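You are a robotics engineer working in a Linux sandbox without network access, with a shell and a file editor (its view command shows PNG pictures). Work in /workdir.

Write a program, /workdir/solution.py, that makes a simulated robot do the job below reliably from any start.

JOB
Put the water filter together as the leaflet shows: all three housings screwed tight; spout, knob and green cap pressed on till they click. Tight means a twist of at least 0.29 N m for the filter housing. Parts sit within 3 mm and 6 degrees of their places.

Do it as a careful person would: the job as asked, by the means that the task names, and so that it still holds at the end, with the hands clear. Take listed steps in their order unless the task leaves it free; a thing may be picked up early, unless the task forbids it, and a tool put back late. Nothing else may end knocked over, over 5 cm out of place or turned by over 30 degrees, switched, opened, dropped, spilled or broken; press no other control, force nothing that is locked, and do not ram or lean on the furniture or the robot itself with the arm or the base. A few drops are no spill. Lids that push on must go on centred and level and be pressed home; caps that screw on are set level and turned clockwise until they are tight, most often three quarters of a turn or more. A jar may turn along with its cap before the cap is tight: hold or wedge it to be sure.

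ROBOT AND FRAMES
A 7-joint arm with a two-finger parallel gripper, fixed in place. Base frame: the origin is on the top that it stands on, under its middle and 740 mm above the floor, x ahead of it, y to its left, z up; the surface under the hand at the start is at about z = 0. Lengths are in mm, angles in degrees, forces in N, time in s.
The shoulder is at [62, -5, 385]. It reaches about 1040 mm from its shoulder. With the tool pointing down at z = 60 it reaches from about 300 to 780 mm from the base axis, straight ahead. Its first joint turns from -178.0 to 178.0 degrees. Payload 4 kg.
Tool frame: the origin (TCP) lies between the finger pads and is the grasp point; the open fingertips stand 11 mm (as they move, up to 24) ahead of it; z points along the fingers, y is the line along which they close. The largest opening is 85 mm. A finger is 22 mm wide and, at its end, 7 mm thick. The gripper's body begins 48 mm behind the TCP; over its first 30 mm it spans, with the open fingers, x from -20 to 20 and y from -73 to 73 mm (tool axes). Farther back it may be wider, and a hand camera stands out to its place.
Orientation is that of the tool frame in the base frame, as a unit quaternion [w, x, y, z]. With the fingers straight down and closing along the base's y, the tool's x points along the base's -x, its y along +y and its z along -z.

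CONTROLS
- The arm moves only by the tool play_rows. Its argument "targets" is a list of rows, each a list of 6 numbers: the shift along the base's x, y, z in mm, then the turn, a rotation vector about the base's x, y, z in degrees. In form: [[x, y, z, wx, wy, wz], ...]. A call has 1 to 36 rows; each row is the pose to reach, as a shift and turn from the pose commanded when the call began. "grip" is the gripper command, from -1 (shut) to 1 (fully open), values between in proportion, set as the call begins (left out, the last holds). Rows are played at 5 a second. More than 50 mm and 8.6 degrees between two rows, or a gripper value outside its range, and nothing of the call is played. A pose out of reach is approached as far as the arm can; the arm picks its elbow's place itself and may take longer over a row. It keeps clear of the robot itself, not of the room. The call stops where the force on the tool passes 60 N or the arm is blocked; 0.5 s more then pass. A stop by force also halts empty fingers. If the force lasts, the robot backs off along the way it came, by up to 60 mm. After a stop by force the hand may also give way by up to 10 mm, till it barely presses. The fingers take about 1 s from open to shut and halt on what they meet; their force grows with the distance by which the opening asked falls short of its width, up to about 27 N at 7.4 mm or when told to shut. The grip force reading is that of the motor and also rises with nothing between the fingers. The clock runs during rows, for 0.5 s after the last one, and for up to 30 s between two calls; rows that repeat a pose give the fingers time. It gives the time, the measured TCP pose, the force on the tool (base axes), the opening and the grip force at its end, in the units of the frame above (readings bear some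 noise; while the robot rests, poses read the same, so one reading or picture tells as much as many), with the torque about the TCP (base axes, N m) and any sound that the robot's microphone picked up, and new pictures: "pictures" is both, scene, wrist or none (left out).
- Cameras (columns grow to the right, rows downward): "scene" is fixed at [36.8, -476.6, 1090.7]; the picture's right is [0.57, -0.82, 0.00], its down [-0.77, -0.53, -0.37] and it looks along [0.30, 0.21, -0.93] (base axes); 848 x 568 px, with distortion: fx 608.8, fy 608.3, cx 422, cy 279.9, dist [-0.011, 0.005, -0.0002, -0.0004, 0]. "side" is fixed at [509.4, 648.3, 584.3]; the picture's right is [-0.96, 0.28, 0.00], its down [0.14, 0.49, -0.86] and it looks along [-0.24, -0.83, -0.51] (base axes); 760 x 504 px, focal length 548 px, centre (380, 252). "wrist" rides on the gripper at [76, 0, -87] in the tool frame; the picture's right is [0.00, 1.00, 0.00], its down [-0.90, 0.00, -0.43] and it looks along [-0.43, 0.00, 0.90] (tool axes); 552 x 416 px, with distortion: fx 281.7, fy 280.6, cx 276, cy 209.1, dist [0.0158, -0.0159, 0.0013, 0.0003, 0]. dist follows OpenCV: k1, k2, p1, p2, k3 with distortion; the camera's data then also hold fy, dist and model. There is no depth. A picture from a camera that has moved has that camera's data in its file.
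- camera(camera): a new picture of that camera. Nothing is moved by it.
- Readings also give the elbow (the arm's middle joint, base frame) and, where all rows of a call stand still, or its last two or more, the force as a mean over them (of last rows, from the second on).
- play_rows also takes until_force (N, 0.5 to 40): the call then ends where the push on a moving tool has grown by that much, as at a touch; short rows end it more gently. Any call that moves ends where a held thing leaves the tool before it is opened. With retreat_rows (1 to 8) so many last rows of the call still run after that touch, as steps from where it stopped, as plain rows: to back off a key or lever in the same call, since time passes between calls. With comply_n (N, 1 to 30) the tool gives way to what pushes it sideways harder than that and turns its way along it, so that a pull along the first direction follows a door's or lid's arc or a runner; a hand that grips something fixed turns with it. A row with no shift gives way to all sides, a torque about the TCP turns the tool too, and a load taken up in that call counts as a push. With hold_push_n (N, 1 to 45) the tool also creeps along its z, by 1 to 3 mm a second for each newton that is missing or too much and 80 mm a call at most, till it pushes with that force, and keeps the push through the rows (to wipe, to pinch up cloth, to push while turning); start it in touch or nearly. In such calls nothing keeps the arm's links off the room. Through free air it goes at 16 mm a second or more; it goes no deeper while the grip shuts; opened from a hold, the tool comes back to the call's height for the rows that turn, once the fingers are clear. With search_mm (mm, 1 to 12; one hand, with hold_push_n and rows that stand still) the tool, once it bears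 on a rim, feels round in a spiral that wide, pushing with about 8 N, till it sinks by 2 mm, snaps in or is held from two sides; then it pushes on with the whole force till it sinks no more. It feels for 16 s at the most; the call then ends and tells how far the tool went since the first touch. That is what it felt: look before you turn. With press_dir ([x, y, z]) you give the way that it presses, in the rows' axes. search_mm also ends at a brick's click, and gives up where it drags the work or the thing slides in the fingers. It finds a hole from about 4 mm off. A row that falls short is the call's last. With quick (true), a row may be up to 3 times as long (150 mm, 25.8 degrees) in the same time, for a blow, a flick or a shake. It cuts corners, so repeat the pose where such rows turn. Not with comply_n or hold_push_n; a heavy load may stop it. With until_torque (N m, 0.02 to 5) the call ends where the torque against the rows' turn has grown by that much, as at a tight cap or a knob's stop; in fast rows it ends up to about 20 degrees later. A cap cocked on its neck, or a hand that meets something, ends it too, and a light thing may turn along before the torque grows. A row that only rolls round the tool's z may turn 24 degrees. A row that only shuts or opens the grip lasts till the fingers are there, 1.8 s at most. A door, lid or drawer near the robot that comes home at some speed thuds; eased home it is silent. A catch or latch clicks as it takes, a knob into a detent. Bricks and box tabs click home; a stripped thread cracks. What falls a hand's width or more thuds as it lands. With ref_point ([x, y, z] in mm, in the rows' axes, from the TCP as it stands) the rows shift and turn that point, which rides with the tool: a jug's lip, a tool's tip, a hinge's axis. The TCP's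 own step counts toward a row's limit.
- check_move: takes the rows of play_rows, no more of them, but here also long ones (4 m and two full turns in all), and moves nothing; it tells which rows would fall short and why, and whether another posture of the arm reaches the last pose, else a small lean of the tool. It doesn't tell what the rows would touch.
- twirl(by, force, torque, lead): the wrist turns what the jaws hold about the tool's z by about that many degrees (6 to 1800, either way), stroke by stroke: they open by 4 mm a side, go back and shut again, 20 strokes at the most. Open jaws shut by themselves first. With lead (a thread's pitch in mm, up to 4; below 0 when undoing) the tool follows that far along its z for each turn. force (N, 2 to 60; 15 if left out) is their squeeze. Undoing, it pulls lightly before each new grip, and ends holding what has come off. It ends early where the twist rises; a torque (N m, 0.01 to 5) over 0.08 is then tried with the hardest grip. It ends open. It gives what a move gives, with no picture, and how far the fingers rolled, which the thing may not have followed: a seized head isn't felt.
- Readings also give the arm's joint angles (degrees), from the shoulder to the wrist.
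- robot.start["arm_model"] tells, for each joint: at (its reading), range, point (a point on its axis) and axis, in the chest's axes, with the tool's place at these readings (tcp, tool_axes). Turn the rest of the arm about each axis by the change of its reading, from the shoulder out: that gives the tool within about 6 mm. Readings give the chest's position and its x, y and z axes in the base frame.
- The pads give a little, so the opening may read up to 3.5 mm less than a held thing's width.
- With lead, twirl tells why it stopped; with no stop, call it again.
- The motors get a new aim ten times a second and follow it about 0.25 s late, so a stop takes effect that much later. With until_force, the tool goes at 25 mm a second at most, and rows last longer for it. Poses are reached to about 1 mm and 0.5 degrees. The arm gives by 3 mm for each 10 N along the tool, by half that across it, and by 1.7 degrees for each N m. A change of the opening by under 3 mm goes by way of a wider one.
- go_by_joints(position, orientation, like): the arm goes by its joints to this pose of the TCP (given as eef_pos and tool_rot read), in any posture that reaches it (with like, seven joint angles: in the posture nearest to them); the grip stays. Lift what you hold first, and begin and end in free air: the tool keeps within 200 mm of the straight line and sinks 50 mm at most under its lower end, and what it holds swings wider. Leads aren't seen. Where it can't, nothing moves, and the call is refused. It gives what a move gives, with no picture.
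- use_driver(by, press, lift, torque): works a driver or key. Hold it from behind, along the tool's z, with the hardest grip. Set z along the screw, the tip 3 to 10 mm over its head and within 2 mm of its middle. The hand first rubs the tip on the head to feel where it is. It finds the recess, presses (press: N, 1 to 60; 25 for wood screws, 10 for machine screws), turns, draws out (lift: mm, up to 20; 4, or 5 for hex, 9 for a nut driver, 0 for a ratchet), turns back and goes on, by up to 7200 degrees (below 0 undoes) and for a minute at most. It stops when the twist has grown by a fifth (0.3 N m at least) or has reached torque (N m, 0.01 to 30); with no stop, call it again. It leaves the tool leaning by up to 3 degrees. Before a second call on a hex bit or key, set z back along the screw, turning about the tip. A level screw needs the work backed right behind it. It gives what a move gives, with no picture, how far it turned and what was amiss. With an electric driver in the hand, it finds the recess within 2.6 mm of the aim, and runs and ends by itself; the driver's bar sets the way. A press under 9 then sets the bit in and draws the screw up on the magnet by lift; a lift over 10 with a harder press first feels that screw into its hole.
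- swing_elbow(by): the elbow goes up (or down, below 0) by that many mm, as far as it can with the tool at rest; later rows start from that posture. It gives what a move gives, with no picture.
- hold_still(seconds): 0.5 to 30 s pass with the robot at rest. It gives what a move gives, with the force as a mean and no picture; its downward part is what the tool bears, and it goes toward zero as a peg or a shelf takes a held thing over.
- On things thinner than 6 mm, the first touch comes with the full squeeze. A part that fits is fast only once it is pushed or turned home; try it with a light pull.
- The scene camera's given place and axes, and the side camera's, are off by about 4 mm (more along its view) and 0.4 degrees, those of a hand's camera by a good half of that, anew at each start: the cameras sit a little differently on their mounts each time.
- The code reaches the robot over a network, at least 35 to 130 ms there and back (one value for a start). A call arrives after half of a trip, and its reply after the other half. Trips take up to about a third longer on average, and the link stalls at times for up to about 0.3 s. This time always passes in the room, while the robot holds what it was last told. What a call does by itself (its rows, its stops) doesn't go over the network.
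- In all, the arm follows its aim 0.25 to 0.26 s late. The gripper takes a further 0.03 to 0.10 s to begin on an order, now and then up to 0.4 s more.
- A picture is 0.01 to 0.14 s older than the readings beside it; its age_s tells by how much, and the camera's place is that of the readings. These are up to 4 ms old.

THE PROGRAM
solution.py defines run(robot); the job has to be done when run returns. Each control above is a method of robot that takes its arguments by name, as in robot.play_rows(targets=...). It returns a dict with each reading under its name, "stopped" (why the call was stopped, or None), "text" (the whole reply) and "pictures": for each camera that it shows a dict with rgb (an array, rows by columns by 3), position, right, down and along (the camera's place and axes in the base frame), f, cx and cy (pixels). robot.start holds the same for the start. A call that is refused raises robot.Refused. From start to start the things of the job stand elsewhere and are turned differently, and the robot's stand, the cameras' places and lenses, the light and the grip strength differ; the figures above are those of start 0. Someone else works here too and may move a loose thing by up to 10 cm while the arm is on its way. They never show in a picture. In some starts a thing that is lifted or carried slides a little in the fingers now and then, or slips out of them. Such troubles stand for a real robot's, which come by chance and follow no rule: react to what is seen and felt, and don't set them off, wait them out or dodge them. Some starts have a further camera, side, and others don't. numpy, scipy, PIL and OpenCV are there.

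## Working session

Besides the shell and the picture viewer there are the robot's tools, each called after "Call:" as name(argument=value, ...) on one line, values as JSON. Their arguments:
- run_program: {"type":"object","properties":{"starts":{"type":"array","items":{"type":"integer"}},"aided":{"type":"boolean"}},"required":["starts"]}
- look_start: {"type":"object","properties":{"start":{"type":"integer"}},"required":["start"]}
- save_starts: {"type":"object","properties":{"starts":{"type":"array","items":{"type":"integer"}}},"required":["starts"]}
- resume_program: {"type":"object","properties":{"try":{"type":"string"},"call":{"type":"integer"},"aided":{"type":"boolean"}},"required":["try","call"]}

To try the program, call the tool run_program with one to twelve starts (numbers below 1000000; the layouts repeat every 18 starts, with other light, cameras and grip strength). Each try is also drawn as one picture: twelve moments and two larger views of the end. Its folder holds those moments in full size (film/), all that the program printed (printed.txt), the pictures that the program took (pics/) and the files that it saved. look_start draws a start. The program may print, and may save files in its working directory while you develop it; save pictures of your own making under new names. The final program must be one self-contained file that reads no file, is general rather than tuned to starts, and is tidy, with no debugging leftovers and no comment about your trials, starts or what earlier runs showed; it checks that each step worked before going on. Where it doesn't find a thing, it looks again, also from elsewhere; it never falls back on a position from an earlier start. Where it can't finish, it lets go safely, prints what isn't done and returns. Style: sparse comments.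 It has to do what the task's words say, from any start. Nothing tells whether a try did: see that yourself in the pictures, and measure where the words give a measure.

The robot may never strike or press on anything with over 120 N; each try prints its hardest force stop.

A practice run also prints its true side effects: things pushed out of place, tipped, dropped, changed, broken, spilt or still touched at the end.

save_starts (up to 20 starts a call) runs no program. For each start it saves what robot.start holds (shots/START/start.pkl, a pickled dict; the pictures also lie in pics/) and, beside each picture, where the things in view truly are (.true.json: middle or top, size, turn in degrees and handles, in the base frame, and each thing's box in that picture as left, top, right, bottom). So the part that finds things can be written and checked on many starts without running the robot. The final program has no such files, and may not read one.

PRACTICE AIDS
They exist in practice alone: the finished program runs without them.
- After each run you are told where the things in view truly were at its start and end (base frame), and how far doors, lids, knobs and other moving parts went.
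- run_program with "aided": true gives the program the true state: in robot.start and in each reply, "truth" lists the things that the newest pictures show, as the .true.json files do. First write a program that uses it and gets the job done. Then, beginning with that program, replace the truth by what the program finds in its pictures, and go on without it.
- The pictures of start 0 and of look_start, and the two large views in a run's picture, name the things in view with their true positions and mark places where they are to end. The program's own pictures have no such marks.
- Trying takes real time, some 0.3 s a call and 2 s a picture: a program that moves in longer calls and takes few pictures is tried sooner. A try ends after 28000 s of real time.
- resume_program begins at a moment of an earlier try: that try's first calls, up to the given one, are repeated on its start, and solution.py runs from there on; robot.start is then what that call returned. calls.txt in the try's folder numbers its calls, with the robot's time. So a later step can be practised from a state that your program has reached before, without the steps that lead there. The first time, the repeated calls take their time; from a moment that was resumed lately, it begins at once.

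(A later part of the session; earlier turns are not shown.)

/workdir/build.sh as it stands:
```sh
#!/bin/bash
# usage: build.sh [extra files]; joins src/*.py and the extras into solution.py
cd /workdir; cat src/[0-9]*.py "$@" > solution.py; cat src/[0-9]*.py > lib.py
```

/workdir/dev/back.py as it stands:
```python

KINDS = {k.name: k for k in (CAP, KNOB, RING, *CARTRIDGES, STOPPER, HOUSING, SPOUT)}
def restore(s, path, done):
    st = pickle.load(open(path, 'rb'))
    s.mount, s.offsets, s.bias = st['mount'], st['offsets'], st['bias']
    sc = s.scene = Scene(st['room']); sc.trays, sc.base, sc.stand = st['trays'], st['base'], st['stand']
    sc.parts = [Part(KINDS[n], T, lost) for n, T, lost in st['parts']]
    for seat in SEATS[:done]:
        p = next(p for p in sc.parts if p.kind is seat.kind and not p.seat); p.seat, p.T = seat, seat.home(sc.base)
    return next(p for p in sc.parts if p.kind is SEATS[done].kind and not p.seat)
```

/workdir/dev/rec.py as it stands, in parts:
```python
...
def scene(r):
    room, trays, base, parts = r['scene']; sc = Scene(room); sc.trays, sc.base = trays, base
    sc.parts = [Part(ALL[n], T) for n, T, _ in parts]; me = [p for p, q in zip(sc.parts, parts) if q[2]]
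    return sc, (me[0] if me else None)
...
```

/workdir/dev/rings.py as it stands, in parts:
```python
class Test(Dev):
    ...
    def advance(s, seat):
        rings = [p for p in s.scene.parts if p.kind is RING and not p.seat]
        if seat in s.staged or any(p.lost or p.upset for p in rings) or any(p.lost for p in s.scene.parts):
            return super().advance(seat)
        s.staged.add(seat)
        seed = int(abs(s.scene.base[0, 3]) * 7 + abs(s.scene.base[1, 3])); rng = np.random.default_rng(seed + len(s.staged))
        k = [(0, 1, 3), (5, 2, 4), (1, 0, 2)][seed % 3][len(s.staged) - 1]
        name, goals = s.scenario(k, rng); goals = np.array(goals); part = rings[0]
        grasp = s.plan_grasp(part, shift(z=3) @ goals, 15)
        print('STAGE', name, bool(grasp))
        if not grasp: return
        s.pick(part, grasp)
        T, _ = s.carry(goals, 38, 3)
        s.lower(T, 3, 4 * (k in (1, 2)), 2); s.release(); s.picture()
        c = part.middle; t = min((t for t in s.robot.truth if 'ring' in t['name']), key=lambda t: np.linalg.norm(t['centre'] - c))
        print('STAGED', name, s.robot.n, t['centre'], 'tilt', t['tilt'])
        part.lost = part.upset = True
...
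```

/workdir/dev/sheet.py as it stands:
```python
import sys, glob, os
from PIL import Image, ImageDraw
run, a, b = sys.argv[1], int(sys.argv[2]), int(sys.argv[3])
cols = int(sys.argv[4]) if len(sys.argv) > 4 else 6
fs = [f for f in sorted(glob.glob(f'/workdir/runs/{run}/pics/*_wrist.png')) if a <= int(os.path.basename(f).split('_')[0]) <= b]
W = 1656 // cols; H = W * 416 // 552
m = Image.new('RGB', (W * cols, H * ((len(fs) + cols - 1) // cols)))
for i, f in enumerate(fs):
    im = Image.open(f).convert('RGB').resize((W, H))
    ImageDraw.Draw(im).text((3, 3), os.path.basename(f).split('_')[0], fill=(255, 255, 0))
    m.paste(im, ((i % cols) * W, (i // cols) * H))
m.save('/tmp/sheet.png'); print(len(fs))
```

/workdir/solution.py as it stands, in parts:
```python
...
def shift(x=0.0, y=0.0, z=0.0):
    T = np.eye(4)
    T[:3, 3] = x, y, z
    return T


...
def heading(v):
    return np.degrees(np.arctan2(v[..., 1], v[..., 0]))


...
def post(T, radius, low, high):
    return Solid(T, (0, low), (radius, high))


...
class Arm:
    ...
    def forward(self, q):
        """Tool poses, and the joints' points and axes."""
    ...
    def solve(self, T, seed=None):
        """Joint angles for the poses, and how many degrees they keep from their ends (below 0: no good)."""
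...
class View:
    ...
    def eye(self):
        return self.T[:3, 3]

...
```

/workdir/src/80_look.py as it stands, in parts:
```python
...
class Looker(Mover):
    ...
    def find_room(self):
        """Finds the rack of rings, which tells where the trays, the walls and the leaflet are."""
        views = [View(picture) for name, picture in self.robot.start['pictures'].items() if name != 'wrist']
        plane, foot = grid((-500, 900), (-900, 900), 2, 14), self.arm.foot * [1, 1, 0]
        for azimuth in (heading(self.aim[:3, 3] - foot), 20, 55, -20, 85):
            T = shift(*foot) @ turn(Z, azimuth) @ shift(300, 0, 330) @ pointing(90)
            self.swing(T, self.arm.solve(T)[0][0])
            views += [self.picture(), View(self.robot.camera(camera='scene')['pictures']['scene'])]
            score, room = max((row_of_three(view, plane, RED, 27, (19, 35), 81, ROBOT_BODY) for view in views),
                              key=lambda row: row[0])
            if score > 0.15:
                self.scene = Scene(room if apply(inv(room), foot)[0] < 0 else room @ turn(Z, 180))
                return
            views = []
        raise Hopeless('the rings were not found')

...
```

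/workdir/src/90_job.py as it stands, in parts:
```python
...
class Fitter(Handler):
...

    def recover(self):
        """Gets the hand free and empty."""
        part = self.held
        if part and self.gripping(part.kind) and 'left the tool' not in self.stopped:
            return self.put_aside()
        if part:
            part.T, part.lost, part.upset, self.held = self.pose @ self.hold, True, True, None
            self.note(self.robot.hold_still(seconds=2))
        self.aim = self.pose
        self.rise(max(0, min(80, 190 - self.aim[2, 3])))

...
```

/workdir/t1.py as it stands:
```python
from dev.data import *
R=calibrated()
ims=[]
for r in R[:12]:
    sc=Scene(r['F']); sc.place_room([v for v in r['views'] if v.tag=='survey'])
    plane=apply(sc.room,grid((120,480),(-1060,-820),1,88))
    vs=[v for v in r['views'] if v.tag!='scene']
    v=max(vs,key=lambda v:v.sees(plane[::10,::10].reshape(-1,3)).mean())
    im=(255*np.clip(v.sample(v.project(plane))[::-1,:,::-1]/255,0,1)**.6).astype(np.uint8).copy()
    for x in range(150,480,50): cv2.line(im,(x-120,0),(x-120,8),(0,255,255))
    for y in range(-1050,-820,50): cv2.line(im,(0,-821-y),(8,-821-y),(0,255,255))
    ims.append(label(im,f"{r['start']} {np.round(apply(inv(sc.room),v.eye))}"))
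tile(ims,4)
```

```bash
cd /workdir && python3 - <<'EOF'
def sub(f, a, b):
    s = open(f).read(); assert s.count(a) == 1, (f, a, s.count(a)); open(f, 'w').write(s.replace(a, b))
sub('src/80_look.py', "for azimuth in (heading(self.aim[:3, 3] - foot), 20, 55, -20, 85):", "for azimuth in (min(heading(self.aim[:3, 3] - foot), 60), 20, 55, -20, 75):")
sub('src/90_job.py', '''    def recover(self):
        """Gets the hand free and empty."""
        part = self.held
''', '''    def turn_away(self):
        """Turns the arm toward straight ahead, away from the robot's camera post."""
        posture = self.joints - 15 * np.sign(self.joints[0]) * np.eye(7)[0]
        T = shift(z=max(0, 230 - self.aim[2, 3])) @ self.arm.forward(posture)[0][0]
        (self.go if self.scene else self.swing)(T, self.arm.solve(T, posture)[0][0])

    def recover(self):
        """Gets the hand free and empty."""
        if "near the robot's body" in self.stopped:
            self.turn_away()
        part = self.held
''')
sub('dev/rings.py', """        if seat in s.staged or any(p.lost or p.upset for p in rings) or any(p.lost for p in s.scene.parts):
            return super().advance(seat)
        s.staged.add(seat)
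""", """        rings = [p for p in rings if p not in s.staged]
        if not rings or any(p.lost for p in s.scene.parts):
            return super().advance(seat)
        s.staged.add(rings[0])
""")
sub('dev/rings.py', "k = [(0, 1, 3), (5, 2, 4), (1, 0, 2)][seed % 3][len(s.staged) - 1]", "k = [(1, 2, 3), (1, 0, 4), (1, 3, 0)][seed % 3][len(s.staged) - 1]")
EOF
./build.sh dev/hook.py dev/rings.py; python3 -m py_compile solution.py
```

```text
(no output)
```

Call:
run_program(starts=[10806,10801,10803,10807,10815,10816], aided=true)

```text
start 10806: the program ran to its end; ended at 546 s after 238 calls; force stops 0; side effects: none; picture: runs/054_start10806/film.png
truly, at the start (base frame, mm): water filter base middle [277.0, 265.0, 29.0], turned 90.0 degrees; sealing ring middle [219.0, 676.0, 14.0], turned -90.0 degrees; sediment cartridge middle [390.0, 519.0, 50.0], turned -171.0 degrees; cartridge stopper middle [534.0, 634.0, 8.0], turned 105.0 degrees; sealing ring middle [219.0, 595.0, 14.0], turned -90.0 degrees; carbon cartridge middle [426.0, 281.0, 46.0], turned 163.0 degrees; cartridge stopper middle [375.0, 628.0, 12.0], turned 34.0 degrees; sealing ring middle [219.0, 514.0, 14.0], turned -90.0 degrees; mineral cartridge middle [13.0, 666.0, 46.0], turned 7.0 degrees; cartridge stopper middle [434.0, 578.0, 12.0], turned -71.0 degrees; filter housing middle [411.0, -25.0, 64.0], turned -171.0 degrees; filter housing middle [223.0, -172.0, 64.0], turned -102.0 degrees; filter housing middle [263.0, -255.0, 60.0], turned -11.0 degrees; filter spout middle [321.0, -79.0, 74.0], turned -88.0 degrees; flow knob middle [399.0, 81.0, 10.0], turned 175.0 degrees; vent cap middle [431.0, -132.0, 11.0], turned 44.0 degrees
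truly, at the end (base frame, mm): water filter base middle [277.0, 265.0, 29.0], turned 90.0 degrees; sealing ring middle [272.0, 157.0, 42.0], turned 169.0 degrees; sediment cartridge middle [390.0, 519.0, 50.0], turned -171.0 degrees; cartridge stopper middle [534.0, 634.0, 8.0], turned 105.0 degrees; sealing ring middle [273.0, 243.0, 42.0], turned -78.0 degrees; carbon cartridge middle [426.0, 281.0, 46.0], turned 163.0 degrees; cartridge stopper middle [375.0, 628.0, 12.0], turned 34.0 degrees; sealing ring middle [273.0, 329.0, 42.0], turned -75.0 degrees; mineral cartridge middle [13.0, 666.0, 46.0], turned 7.0 degrees; cartridge stopper middle [434.0, 578.0, 12.0], turned -71.0 degrees; filter housing middle [411.0, -25.0, 64.0], turned -171.0 degrees; filter housing middle [223.0, -172.0, 64.0], turned -102.0 degrees; filter housing middle [263.0, -255.0, 60.0], turned -11.0 degrees; filter spout middle [321.0, -79.0, 74.0], turned -88.0 degrees; flow knob middle [399.0, 81.0, 10.0], turned 175.0 degrees; vent cap middle [431.0, -132.0, 11.0], turned 44.0 degrees
The water filter is put together. 235 calls; 1 troubles

start 10801: the program ran to its end; ended at 557 s after 238 calls; force stops 0; side effects: none; picture: runs/054_start10801/film.png
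truly, at the start (base frame, mm): water filter base middle [363.0, -123.0, 29.0], turned -95.0 degrees; sealing ring middle [219.0, 276.0, 14.0], turned -90.0 degrees; sediment cartridge middle [457.0, 229.0, 50.0], turned 75.0 degrees; cartridge stopper middle [75.0, 314.0, 8.0], turned -57.0 degrees; sealing ring middle [219.0, 195.0, 14.0], turned -90.0 degrees; carbon cartridge middle [441.0, 139.0, 50.0], turned -100.0 degrees; cartridge stopper middle [373.0, 83.0, 13.0], turned -158.0 degrees; sealing ring middle [219.0, 114.0, 14.0], turned -90.0 degrees; mineral cartridge middle [385.0, 280.0, 50.0], turned 21.0 degrees; cartridge stopper middle [312.0, 227.0, 12.0], turned -100.0 degrees; filter housing middle [408.0, -363.0, 64.0], turned -11.0 degrees; filter housing middle [186.0, -500.0, 64.0], turned 95.0 degrees; filter housing middle [394.0, -463.0, 64.0], turned -60.0 degrees; filter spout middle [269.0, -424.0, 74.0], turned -90.0 degrees; flow knob middle [191.0, -284.0, 10.0], turned -71.0 degrees; vent cap middle [525.0, -472.0, 7.0], turned -119.0 degrees
truly, at the end (base frame, mm): water filter base middle [363.0, -123.0, 29.0], turned -95.0 degrees; sealing ring middle [376.0, -16.0, 42.0], turned -179.0 degrees; sediment cartridge middle [457.0, 229.0, 50.0], turned 75.0 degrees; cartridge stopper middle [75.0, 314.0, 8.0], turned -57.0 degrees; sealing ring middle [370.0, -102.0, 42.0], turned -123.0 degrees; carbon cartridge middle [441.0, 139.0, 50.0], turned -102.0 degrees; cartridge stopper middle [371.0, 82.0, 13.0], turned -159.0 degrees; sealing ring middle [363.0, -188.0, 42.0], turned -22.0 degrees; mineral cartridge middle [385.0, 280.0, 50.0], turned 21.0 degrees; cartridge stopper middle [312.0, 227.0, 12.0], turned -100.0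 degrees; filter housing middle [408.0, -363.0, 64.0], turned -11.0 degrees; filter housing middle [186.0, -500.0, 64.0], turned 95.0 degrees; filter housing middle [394.0, -463.0, 64.0], turned -60.0 degrees; filter spout middle [269.0, -424.0, 74.0], turned -90.0 degrees; flow knob middle [191.0, -284.0, 10.0], turned -71.0 degrees; vent cap middle [525.0, -472.0, 7.0], turned -119.0 degrees
The water filter is put together. 238 calls; 0 troubles

start 10803: the program ran to its end; ended at 533 s after 230 calls; force stops 0; side effects: none; picture: runs/054_start10803/film.png
truly, at the start (base frame, mm): water filter base middle [309.0, -108.0, 29.0], turned -137.0 degrees; sealing ring middle [562.0, 252.0, 14.0], turned -135.0 degrees; sediment cartridge middle [517.0, -120.0, 46.0], turned 165.0 degrees; cartridge stopper middle [442.0, 367.0, 8.0], turned 74.0 degrees; sealing ring middle [505.0, 195.0, 14.0], turned -135.0 degrees; carbon cartridge middle [560.0, 18.0, 50.0], turned -121.0 degrees; cartridge stopper middle [796.0, -25.0, 8.0], turned 113.0 degrees; sealing ring middle [448.0, 137.0, 14.0], turned -135.0 degrees; mineral cartridge middle [684.0, -72.0, 46.0], turned 125.0 degrees; cartridge stopper middle [665.0, 148.0, 12.0], turned -100.0 degrees; filter housing middle [12.0, -240.0, 64.0], turned 105.0 degrees; filter housing middle [-35.0, -471.0, 60.0], turned 98.0 degrees; filter housing middle [225.0, -550.0, 60.0], turned -83.0 degrees; filter spout middle [94.0, -303.0, 74.0], turned -133.0 degrees; flow knob middle [150.0, -237.0, 14.0], turned 53.0 degrees; vent cap middle [102.0, -354.0, 11.0], turned -90.0 degrees
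truly, at the end (base frame, mm): water filter base middle [309.0, -108.0, 29.0], turned -137.0 degrees; sealing ring middle [390.0, -37.0, 42.0], turned 176.0 degrees; sediment cartridge middle [517.0, -120.0, 46.0], turned 165.0 degrees; cartridge stopper middle [442.0, 367.0, 8.0], turned 74.0 degrees; sealing ring middle [327.0, -96.0, 42.0], turned -97.0 degrees; carbon cartridge middle [560.0, 18.0, 50.0], turned -121.0 degrees; cartridge stopper middle [796.0, -25.0, 8.0], turned 113.0 degrees; sealing ring middle [265.0, -156.0, 42.0], turned -12.0 degrees; mineral cartridge middle [684.0, -72.0, 46.0], turned 125.0 degrees; cartridge stopper middle [665.0, 148.0, 12.0], turned -100.0 degrees; filter housing middle [12.0, -240.0, 64.0], turned 105.0 degrees; filter housing middle [-35.0, -471.0, 60.0], turned 98.0 degrees; filter housing middle [225.0, -550.0, 60.0], turned -83.0 degrees; filter spout middle [94.0, -303.0, 74.0], turned -133.0 degrees; flow knob middle [150.0, -237.0, 14.0], turned 53.0 degrees; vent cap middle [102.0, -354.0, 11.0], turned -90.0 degrees
The water filter is put together. 230 calls; 0 troubles

start 10807: the program ran to its end; ended at 723 s after 287 calls; force stops 0; side effects: none; picture: runs/054_start10807/film.png
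truly, at the start (base frame, mm): water filter base middle [327.0, -196.0, 29.0], turned 97.0 degrees; sealing ring middle [219.0, 226.0, 14.0], turned -90.0 degrees; sediment cartridge middle [339.0, 223.0, 50.0], turned 23.0 degrees; cartridge stopper middle [275.0, 215.0, 12.0], turned 93.0 degrees; sealing ring middle [219.0, 145.0, 14.0], turned -90.0 degrees; carbon cartridge middle [417.0, 92.0, 50.0], turned -54.0 degrees; cartridge stopper middle [381.0, 7.0, 9.0], turned -105.0 degrees; sealing ring middle [219.0, 64.0, 14.0], turned -90.0 degrees; mineral cartridge middle [498.0, 60.0, 46.0], turned 170.0 degrees; cartridge stopper middle [363.0, 163.0, 12.0], turned 92.0 degrees; filter housing middle [116.0, -341.0, 60.0], turned 164.0 degrees; filter housing middle [249.0, -598.0, 64.0], turned 9.0 degrees; filter housing middle [238.0, -470.0, 64.0], turned -48.0 degrees; filter spout middle [305.0, -505.0, 74.0], turned -90.0 degrees; flow knob middle [100.0, -513.0, 10.0], turned 112.0 degrees; vent cap middle [262.0, -679.0, 7.0], turned 173.0 degrees
truly, at the end (base frame, mm): water filter base middle [327.0, -196.0, 29.0], turned 97.0 degrees; sealing ring middle [335.0, -304.0, 42.0], turned 29.0 degrees; sediment cartridge middle [339.0, 223.0, 50.0], turned 23.0 degrees; cartridge stopper middle [275.0, 215.0, 12.0], turned 93.0 degrees; sealing ring middle [315.0, -133.0, 42.0], turned -117.0 degrees; carbon cartridge middle [417.0, 92.0, 50.0], turned -54.0 degrees; cartridge stopper middle [381.0, 7.0, 9.0], turned -105.0 degrees; sealing ring middle [325.0, -219.0, 42.0], turned 129.0 degrees; mineral cartridge middle [498.0, 60.0, 46.0], turned 171.0 degrees; cartridge stopper middle [363.0, 163.0, 12.0], turned 92.0 degrees; filter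 housing middle [116.0, -341.0, 60.0], turned 164.0 degrees; filter housing middle [249.0, -598.0, 64.0], turned 9.0 degrees; filter housing middle [238.0, -470.0, 64.0], turned -48.0 degrees; filter spout middle [305.0, -505.0, 74.0], turned -90.0 degrees; flow knob middle [100.0, -513.0, 10.0], turned 112.0 degrees; vent cap middle [262.0, -679.0, 7.0], turned 173.0 degrees
The water filter is put together. 287 calls; 0 troubles

start 10815: the program ran to its end; ended at 592 s after 251 calls; force stops 0; side effects: none; picture: runs/054_start10815/film.png
truly, at the start (base frame, mm): water filter base middle [325.0, 384.0, 29.0], turned -91.0 degrees; sealing ring middle [219.0, 776.0, 14.0], turned -90.0 degrees; sediment cartridge middle [442.0, 490.0, 46.0], turned -121.0 degrees; cartridge stopper middle [299.0, 746.0, 12.0], turned 1.0 degrees; sealing ring middle [219.0, 695.0, 14.0], turned -90.0 degrees; carbon cartridge middle [375.0, 621.0, 50.0], turned -17.0 degrees; cartridge stopper middle [176.0, 384.0, 8.0], turned -166.0 degrees; sealing ring middle [219.0, 614.0, 14.0], turned -90.0 degrees; mineral cartridge middle [456.0, 742.0, 50.0], turned 5.0 degrees; cartridge stopper middle [292.0, 579.0, 13.0], turned -35.0 degrees; filter housing middle [425.0, 109.0, 64.0], turned -90.0 degrees; filter housing middle [462.0, -139.0, 60.0], turned 103.0 degrees; filter housing middle [294.0, -68.0, 64.0], turned 13.0 degrees; filter spout middle [305.0, 45.0, 74.0], turned -90.0 degrees; flow knob middle [143.0, 217.0, 10.0], turned -76.0 degrees; vent cap middle [358.0, 31.0, 11.0], turned -28.0 degrees
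truly, at the end (base frame, mm): water filter base middle [325.0, 385.0, 29.0], turned -90.0 degrees; sealing ring middle [330.0, 494.0, 42.0], turned -2.0 degrees; sediment cartridge middle [442.0, 490.0, 46.0], turned -121.0 degrees; cartridge stopper middle [299.0, 746.0, 12.0], turned 1.0 degrees; sealing ring middle [331.0, 408.0, 42.0], turned -80.0 degrees; carbon cartridge middle [375.0, 621.0, 50.0], turned -16.0 degrees; cartridge stopper middle [176.0, 384.0, 8.0], turned -166.0 degrees; sealing ring middle [329.0, 322.0, 42.0], turned -48.0 degrees; mineral cartridge middle [456.0, 742.0, 50.0], turned 5.0 degrees; cartridge stopper middle [292.0, 579.0, 13.0], turned -36.0 degrees; filter housing middle [425.0, 109.0, 64.0], turned -90.0 degrees; filter housing middle [462.0, -139.0, 60.0], turned 103.0 degrees; filter housing middle [294.0, -68.0, 64.0], turned 13.0 degrees; filter spout middle [305.0, 45.0, 74.0], turned -90.0 degrees; flow knob middle [143.0, 217.0, 10.0], turned -76.0 degrees; vent cap middle [358.0, 31.0, 11.0], turned -28.0 degrees
The water filter is put together. 251 calls; 1 troubles

start 10816: the program ran to its end; ended at 280 s after 93 calls; force stops 0; side effects: none; picture: runs/054_start10816/film.png
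truly, at the start (base frame, mm): water filter base middle [508.0, 12.0, 29.0], turned -142.0 degrees; sealing ring middle [704.0, 393.0, 14.0], turned -135.0 degrees; sediment cartridge middle [875.0, 162.0, 46.0], turned -176.0 degrees; cartridge stopper middle [653.0, 229.0, 12.0], turned 0.0 degrees; sealing ring middle [646.0, 336.0, 14.0], turned -135.0 degrees; carbon cartridge middle [726.0, 289.0, 50.0], turned 21.0 degrees; cartridge stopper middle [606.0, 485.0, 8.0], turned 95.0 degrees; sealing ring middle [589.0, 279.0, 14.0], turned -135.0 degrees; mineral cartridge middle [804.0, 217.0, 50.0], turned -60.0 degrees; cartridge stopper middle [371.0, 210.0, 8.0], turned 118.0 degrees; filter housing middle [378.0, -224.0, 64.0], turned -135.0 degrees; filter housing middle [410.0, -471.0, 60.0], turned -140.0 degrees; filter housing middle [77.0, -307.0, 60.0], turned 111.0 degrees; filter spout middle [247.0, -184.0, 74.0], turned -135.0 degrees; flow knob middle [337.0, -153.0, 14.0], turned 165.0 degrees; vent cap middle [380.0, 84.0, 7.0], turned 43.0 degrees
truly, at the end (base frame, mm): water filter base middle [508.0, 12.0, 29.0], turned -142.0 degrees; sealing ring middle [704.0, 393.0, 14.0], turned -135.0 degrees; sediment cartridge middle [875.0, 162.0, 46.0], turned -176.0 degrees; cartridge stopper middle [653.0, 229.0, 12.0], turned 0.0 degrees; sealing ring middle [646.0, 336.0, 14.0], turned -135.0 degrees; carbon cartridge middle [726.0, 289.0, 50.0], turned 21.0 degrees; cartridge stopper middle [606.0, 485.0, 8.0], turned 95.0 degrees; sealing ring middle [696.0, 297.0, 31.0], turned -89.0 degrees; mineral cartridge middle [804.0, 217.0, 50.0], turned -60.0 degrees; cartridge stopper middle [371.0, 210.0, 8.0], turned 118.0 degrees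; filter housing middle [378.0, -224.0, 64.0], turned -135.0 degrees; filter housing middle [410.0, -471.0, 60.0], turned -140.0 degrees; filter housing middle [77.0, -307.0, 60.0], turned 111.0 degrees; filter spout middle [247.0, -184.0, 74.0], turned -135.0 degrees; flow knob middle [337.0, -153.0, 14.0], turned 165.0 degrees; vent cap middle [380.0, 84.0, 7.0], turned 43.0 degrees
Giving up, as the ring was not found. Not fitted: ring, ring, ring 92 calls; 0 troubles
```

```bash
cd /workdir; for d in runs/054_start*; do echo "== $d"; grep -E "STAGE|Trying|Giving|FAIL|shut|DRAG|MOVE|inspect|DONE|~|COCKED" $d/log.txt | sed -E 's/ p \[[^]]*\]//; s/ F \[.*//; s/ seen [0-9.]+//; s/\[[0-9, ]+\] score/score/' | cut -c1-150; done
```

```text
== runs/054_start10801
STAGE cartridge True
   33 93.1 shut firm True flat True hold [ 1.2  0.  16.9] tilt 38 cost 83 gap 57.5
STAGED cartridge 41 [447.0, 111.0, 31.0] tilt 70
   inspect ring score 0.88 lean 70 worth 0.78  err [ 0.1 -0.5  0.8] true tilt 70
STAGE neck True
   74 188.5 shut firm True flat False hold [ 0.   0.  17.3] tilt 0 cost 37 gap 57.2
STAGED neck 85 [336.0, -221.0, 49.0] tilt 15
   inspect ring score 0.97 lean 14 worth 0.93  err [0.3 0.3 1.1] true tilt 15
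STAGE rails True
   110 297.5 shut firm True flat False hold [ 0.5  0.  17.2] tilt 15 cost 41 gap 57.8
STAGED rails 119 [256.0, 151.0, 11.0] tilt 9
   inspect ring score 0.97 lean 9 worth 0.93  err [ 0.3 -0.2  0.3] true tilt 9
   152 390.2 shut firm True flat True hold [ 0.3  0.  17.3] tilt 17 cost 36 gap 57.0
DONE ring 163
   170 425.8 shut firm True flat False hold [ 0.3  0.  17.3] tilt 8 cost 46 gap 57.1
DONE ring 179
   179 441.1 MOVE ring from lean 70 to 0 cost 222 gap 66.4
   188 460.1 shut firm False flat False hold [ 9.5  0.  19.5] tilt 40 cost 222 gap 57.3
   inspect ring score 0.99 lean 0 worth 0.95  err [0.7 0.2 1.1] true tilt 0
   224 533.6 shut firm False flat True hold [ 0.   0.  19.8] tilt 0 cost 74 gap 57.6
DONE ring 235
== runs/054_start10803
STAGE cartridge True
   35 113.2 shut firm True flat True hold [ 1.  0. 17.] tilt 30 cost 80 gap 57.4
STAGED cartridge 46 [560.0, 48.0, 31.0] tilt 69
   inspect ring score 0.79 lean 69 worth 0.73  err [0.3 0.1 0.2] true tilt 69
STAGE neck True
   79 210.4 shut firm True flat False hold [ 0.   0.  17.3] tilt 0 cost 35 gap 57.2
STAGED neck 89 [268.0, -142.0, 51.0] tilt 19
   inspect ring score 0.79 lean 18 worth 0.76  err [ 0.1 -0.3  0.9] true tilt 19
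STAGE rim True
   111 272.5 shut firm True flat False hold [ 0.   0.  17.3] tilt 0 cost 10 gap 57.2
STAGED rim 121 [489.0, 29.0, 13.0] tilt 22
   inspect ring score 0.81 lean 22 worth 0.78  err [ 0.  -0.3  0.3] true tilt 22
   149 372.4 shut firm True flat False hold [ 0.5  0.  17.2] tilt 11 cost 51 gap 57.8
DONE ring 158
   166 405.5 shut firm True flat False hold [ 0.5  0.  17.2] tilt 5 cost 59 gap 57.5
DONE ring 177
   177 422.0 MOVE ring from lean 69 to 0 cost 114 gap 66.4
   188 443.9 shut firm False flat False hold [-9.5  0.  19.5] tilt 39 cost 114 gap 56.8
   inspect ring score 0.83 lean 0 worth 0.80  err [ 0.2 -0.4  1. ] true tilt 0
   215 507.9 shut firm False flat True hold [ 0.   0.  19.8] tilt 0 cost 53 gap 57.7
DONE ring 227
== runs/054_start10806
STAGE cartridge True
   34 113.5 shut firm True flat True hold [-1.2  0.  16.9] tilt 37 cost 81 gap 57.0
STAGED cartridge 49 [-13.0, 653.0, 27.0] tilt 70
   inspect ring score 0.77 lean 71 worth 0.67  err [-0.3 -0.7  0.3] true tilt 70
STAGE neck True
   82 211.7 shut firm True flat False hold [ 0.   0.  17.3] tilt 0 cost 6 gap 57.2
STAGED neck 91 [316.0, 322.0, 49.0] tilt 15
   inspect ring score 0.91 lean 14 worth 0.87  err [-0.3 -0.3  0.4] true tilt 15
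STAGE neck True
   117 291.0 shut firm True flat False hold [ 0.   0.  17.3] tilt 0 cost 7 gap 57.0
STAGED neck 125 [296.0, 326.0, 57.0] tilt 7
   inspect ring score 0.87 lean 7 worth 0.83  err [-0.  -0.9  0.6] true tilt 7
   151 379.1 shut firm True flat False hold [ 0.3  0.  17.3] tilt 0 cost 26 gap 57.5
DONE ring 160
   167 415.4 shut firm True flat False hold [ 0.3  0.  17.3] tilt 7 cost 24 gap 57.8
DONE ring 176
   176 431.5 MOVE ring from lean 71 to 0 cost 113 gap 66.7
   185 446.4 shut firm False flat False hold [-9.3  0.  19.6] tilt 48 cost 113 gap 56.9
   ~ 194 play_rows stopped in row 5: the held thing left the tool; the commanded pose is now the measured one 
Trying again, as a part slipped out of the fingers.
   inspect ring score 0.92 lean 0 worth 0.88  err [-0.3 -0.3  0.9] true tilt 0
   223 529.4 shut firm False flat True hold [ 0.   0.  19.8] tilt 0 cost 25 gap 58.0
DONE ring 232
== runs/054_start10807
STAGE cartridge True
   35 110.0 shut firm True flat True hold [ 1.  0. 17.] tilt 30 cost 98 gap 57.5
STAGED cartridge 46 [502.0, 88.0, 27.0] tilt 70
   inspect ring score 0.91 lean 70 worth 0.84  err [-0.  -0.2  1.2] true tilt 70
STAGE base side True
   85 230.5 shut firm True flat False hold [ 0.8  0.  17.1] tilt 22 cost 108 gap 57.2
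STAGED base side 98 [265.0, -262.0, 24.0] tilt 54
   inspect ring score 0.97 lean 54 worth 0.93  err [-0.8 -1.   0.5] true tilt 54
STAGE neck True
   128 349.0 shut firm True flat False hold [ 0.   0.  17.3] tilt 0 cost 37 gap 57.1
STAGED neck 139 [315.0, -173.0, 55.0] tilt 0
   inspect ring score 0.92 lean 0 worth 0.89  err [-0.2 -0.8  0.9] true tilt 0
   165 455.4 shut firm True flat False hold [ 0.   0.  17.3] tilt 0 cost 16 gap 57.9
DONE ring 174
   174 469.4 MOVE ring from lean 70 to 0 cost 123 gap 65.8
   184 491.9 shut firm False flat False hold [-9.5  0.  19.5] tilt 40 cost 123 gap 57.3
   inspect ring score 0.96 lean 0 worth 0.92  err [-0.8 -0.9  1.1] true tilt 0
   224 585.1 shut firm False flat True hold [ 0.   0.  19.8] tilt 0 cost 29 gap 58.2
DONE ring 234
   234 602.0 MOVE ring from lean 54 to 0 cost 145 gap 66.3
   242 617.3 shut firm False flat False hold [-9.7  0.  19.4] tilt 19 cost 145 gap 57.5
   inspect ring score 0.94 lean 0 worth 0.90  err [-0.6 -1.2  1.1] true tilt 0
   276 705.4 shut firm False flat True hold [ 0.   0.  19.8] tilt 0 cost 58 gap 57.6
DONE ring 285
== runs/054_start10815
STAGE cartridge True
   31 101.1 shut firm True flat True hold [-1.  0. 17.] tilt 30 cost 82 gap 57.5
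STAGED cartridge 42 [345.0, 613.0, 31.0] tilt 67
   inspect ring score 0.81 lean 67 worth 0.77  err [0.4 0.1 0.5] true tilt 67
STAGE neck True
   75 201.3 shut firm True flat False hold [ 0.   0.  17.3] tilt 0 cost 6 gap 57.3
STAGED neck 86 [340.0, 292.0, 51.0] tilt 19
   inspect ring score 0.89 lean 20 worth 0.85  err [ 0.9 -0.1  1.2] true tilt 19
STAGE neck True
   113 281.3 shut firm True flat False hold [-0.5  0.  17.2] tilt 15 cost 38 gap 58.1
STAGED neck 124 [358.0, 317.0, 53.0] tilt 25
   inspect ring score 0.82 lean 24 worth 0.79  err [ 0.6 -0.6  0.8] true tilt 25
   149 377.3 shut firm True flat False hold [-0.5  0.  17.2] tilt 10 cost 37 gap 58.2
DONE ring 158
   ~ 167 play_rows stopped in row 1: the held thing left the tool; the commanded pose is now the measured one 
Trying again, as a part slipped out of the fingers.
   inspect ring score 0.87 lean 20 worth 0.84  err [ 0.8 -0.5  1.3] true tilt 20
   194 481.4 shut firm True flat False hold [ 0.5  0.  17.2] tilt 5 cost 29 gap 58.1
DONE ring 203
   203 496.2 MOVE ring from lean 67 to 0 cost 115 gap 65.7
   211 510.1 shut firm False flat False hold [-9.9  0.  19.2] tilt 22 cost 115 gap 57.0
   inspect ring score 0.93 lean 0 worth 0.90  err [0.5 0.  1.1] true tilt 0
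   237 571.8 shut firm False flat True hold [ 0.   0.  19.8] tilt 0 cost 25 gap 57.2
DONE ring 249
== runs/054_start10816
STAGE cartridge True
   33 114.3 shut firm True flat True hold [-1.  0. 17.] tilt 30 cost 82 gap 57.3
STAGED cartridge 44 [696.0, 297.0, 31.0] tilt 67
Giving up, as the ring was not found. Not fitted: ring, ring, ring
```

```bash
cd /workdir; cut -c1-200 runs/054_start10816/log.txt | tail -24; ls runs/054_start10816/pics | grep wrist.png | tr '\n' ' '; python3 dev/sheet.py 054_start10816 50 85 4
```

```text
survey 64.7 mount [-0.4 -0.1  5.4] [ 0.17  0.16 -0.06] bias [ 0.4 -0.7 -0. ] missing []
STAGE cartridge True
   hover ring [24] score 0.77 seen 1.0 p [-1. -1.  0.  0.  0.  0.] lean 0  err [-0.5  0.2  0. ] true tilt 0
   32 112.7 lowered 3: [ 0.3  0.3 -2.1] gap 63.4 F [ 0.  -0.2  0.9] stop
   33 114.3 shut firm True flat True hold [-1.  0. 17.] tilt 30 cost 82 gap 57.3 F [-0.5 -0.5  2.2] 
   held ring [38] score 0.83 seen 1.0 p [ 0.4 -0.1 -1.3  1.3 -1.4  0. ] lean 78 same 0.60 err [-0.   0.4 -0.2] true tilt 74
   38 121.8 SLID [-0.9  0.3  1. ] gap 57.3 F [-0.5 -0.1  0.5] 
   held ring [40] score 0.85 seen 1.0 p [ 0.4  0.  -0.  -0.   0.7  0. ] lean 76 same 0.85 err [-0.5  0.5 -0.2] true tilt 69
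   41 129.0 lowered 3: [-0.5 -0.1 -2.9] gap 57.0 F [ 1.4 -0.6  0.5] 
STAGED cartridge 44 [696.0, 297.0, 31.0] tilt 67
RING 44 131.5
   base base [48, 50] score 0.96 seen 2.0 p [-0.3  0.   0.   0.   0.  -0. ] lean 0 
Giving up, as the ring was not found. Not fitted: ring, ring, ring
000_wrist.png 003_wrist.png 006_wrist.png 009_wrist.png 011_wrist.png 013_wrist.png 016_wrist.png 019_wrist.png 022_wrist.png 025_wrist.png 028_wrist.png 032_wrist.png 050_wrist.png 052_wrist.png 057_wrist.png 062_wrist.png 065_wrist.png 069_wrist.png 071_wrist.png 074_wrist.png 077_wrist.png 079_wrist.png 082_wrist.png 084_wrist.png 086_wrist.png 089_wrist.png 093_wrist.png 096_wrist.png 099_wrist.png 102_wrist.png 106_wrist.png 110_wrist.png 116_wrist.png 12
```

View /tmp/sheet.png

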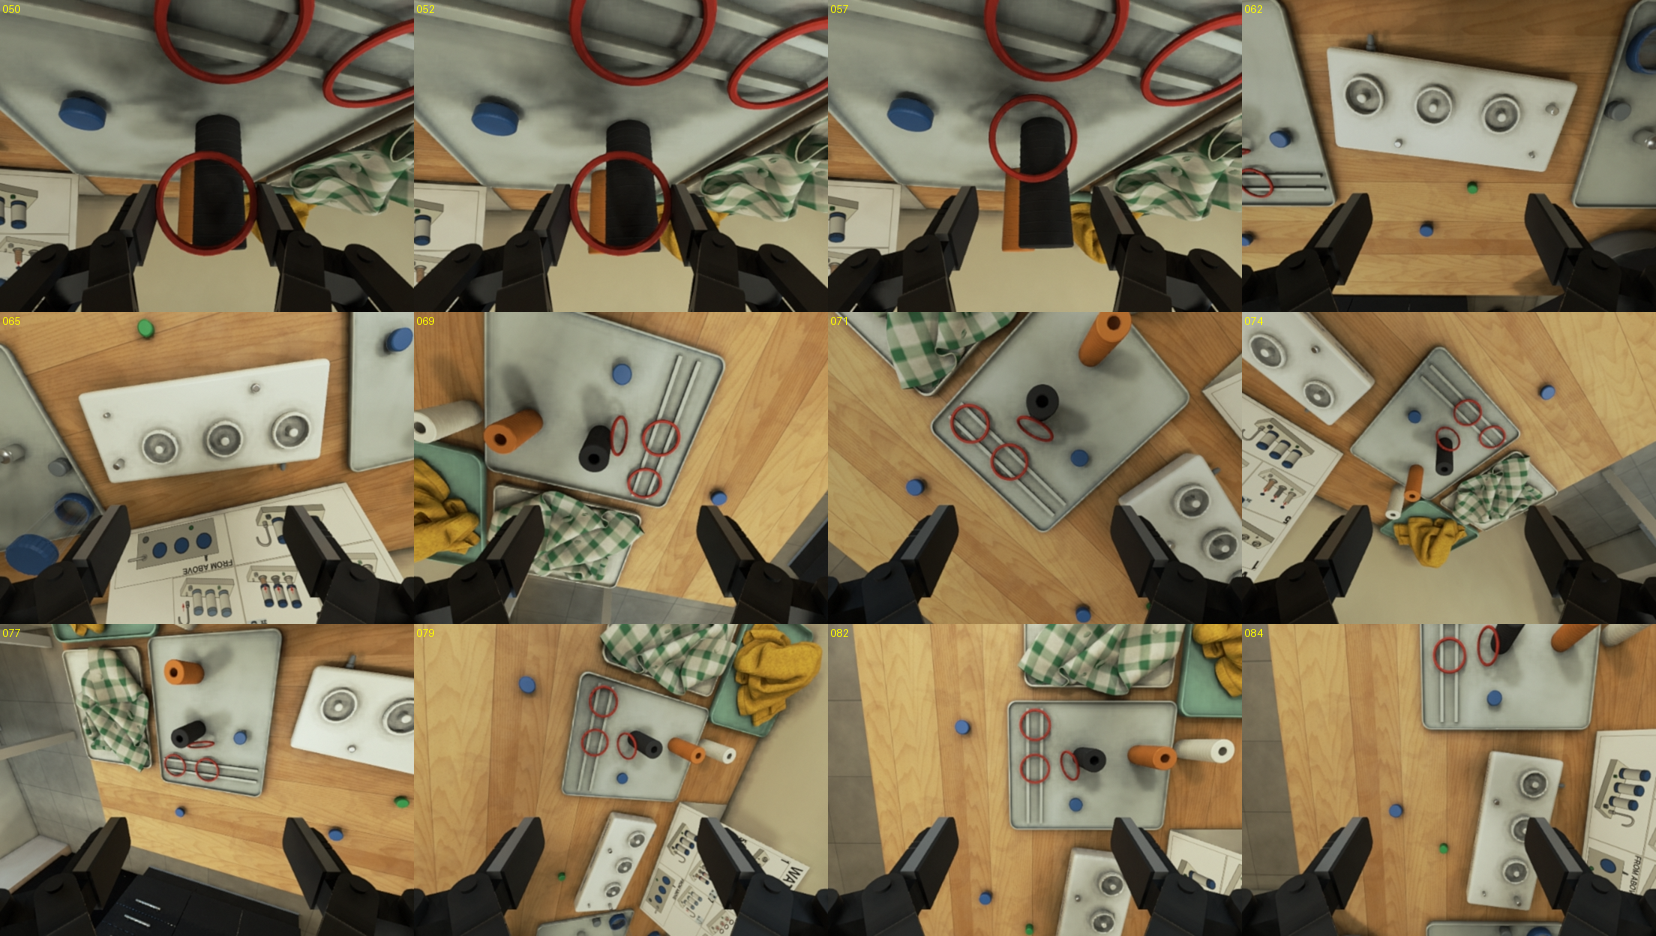

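```bash
cd /workdir && ls && ls src dev old && wc -l src/*.py && cat final.sh build.sh && cat /tmp/t1.py
```

```text
__pycache__
build.sh
dev
explore_head.py
final.sh
geo.py
lib.py
mont.py
o1.txt
o2.txt
old
pics
rect.py
runs
shots
solution.py
src
start0
state10806.pkl
t1.py
t10.py
t2.py
t3.py
t4.py
t5.py
t6.py
t7.py
t8.py
t9.py
truth.py
dev:
awk.py
ba5.npy
back.py
base.py
data.py
drop.py
drop2.py
drop3.py
drops.py
e1.py
e2.py
e3.py
e4.py
ed.py
fall.py
first.py
flat.py
flatlog.py
holdtest.py
hook.py
keep.py
log.sh
noway.py
offline.py
p1.py
p2.py
p3.py
peek.py
rec.py
rings.py
sheet.py
short.py
sus.py
t_spout.py
t_twirl.py
tips.py
tmp.py
tmp1.py
two.py
util.py
why.py

old:
final_028.py
final_038.py
final_045.py
src_015
src_018
src_022
src_027
src_036
src_045

src:
10_head.py
20_arm.py
30_motion.py
40_room.py
50_view.py
60_parts.py
70_scene.py
80_look.py
90_job.py
   82 src/10_head.py
  177 src/20_arm.py
  147 src/30_motion.py
   22 src/40_room.py
  220 src/50_view.py
   96 src/60_parts.py
  253 src/70_scene.py
  247 src/80_look.py
  601 src/90_job.py
 1845 total
#!/bin/bash
cd /workdir; cat src/[0-9]*.py > lib.py
grep -v -E '^\s*(self\.(debug|say)\(|self\.p = p$)' lib.py > solution.py
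python3 -m py_compile solution.py && awk 'length > 120 {print FILENAME": "FNR": "length}' solution.py; python3 -m pyflakes solution.py 2>/dev/null; wc -l solution.py
#!/bin/bash
# usage: build.sh [extra files]; joins src/*.py and the extras into solution.py
cd /workdir; cat src/[0-9]*.py "$@" > solution.py; cat src/[0-9]*.py > lib.py
import sys; sys.path.insert(0, '/workdir')
from dev.util import *
import pickle, time
exec(open('/workdir/dev/back.py').read())
class S: pass
s = S(); part = restore(s, '/workdir/state10806.pkl', 4); sc = s.scene
part.lost = part.upset = True
def W(n):
    v = V(f'/workdir/runs/048_start10806/pics/{n}_wrist.png'); v.T = v.T @ s.mount; return v
print(np.round(s.bias, 1))
for ns, c, reach, step in (([234, 236], (330, 455, 0), 130, 3), ([234, 236, 250, 252, 255], (330, 455, 0), 300, 3), ([238, 241, 244, 248], (363, 505, 0), 39, 2),
                     ([120, 122], (300, 480, 0), 130, 3), ([204, 206, 208, 213], (330, 458, 0), 39, 2),
                     ([234, 236, 250, 252, 255, 269, 271, 273, 275, 277, 279, 282, 285, 288, 293], None, None, 3.5)):
    views = [W(n) for n in ns]; t0 = time.time()
    fits = sc.candidates(part, views, sc.around(np.array(c, float), reach, step) if reach else sc.counter(step))
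    print(ns, round(time.time() - t0, 1))
    for f in fits[:3]: print('   ', np.round(apply(f.T, 2 * Z), 1), round(lean_of(f.T)), round(f.score, 2), round(f.worth, 2))
```

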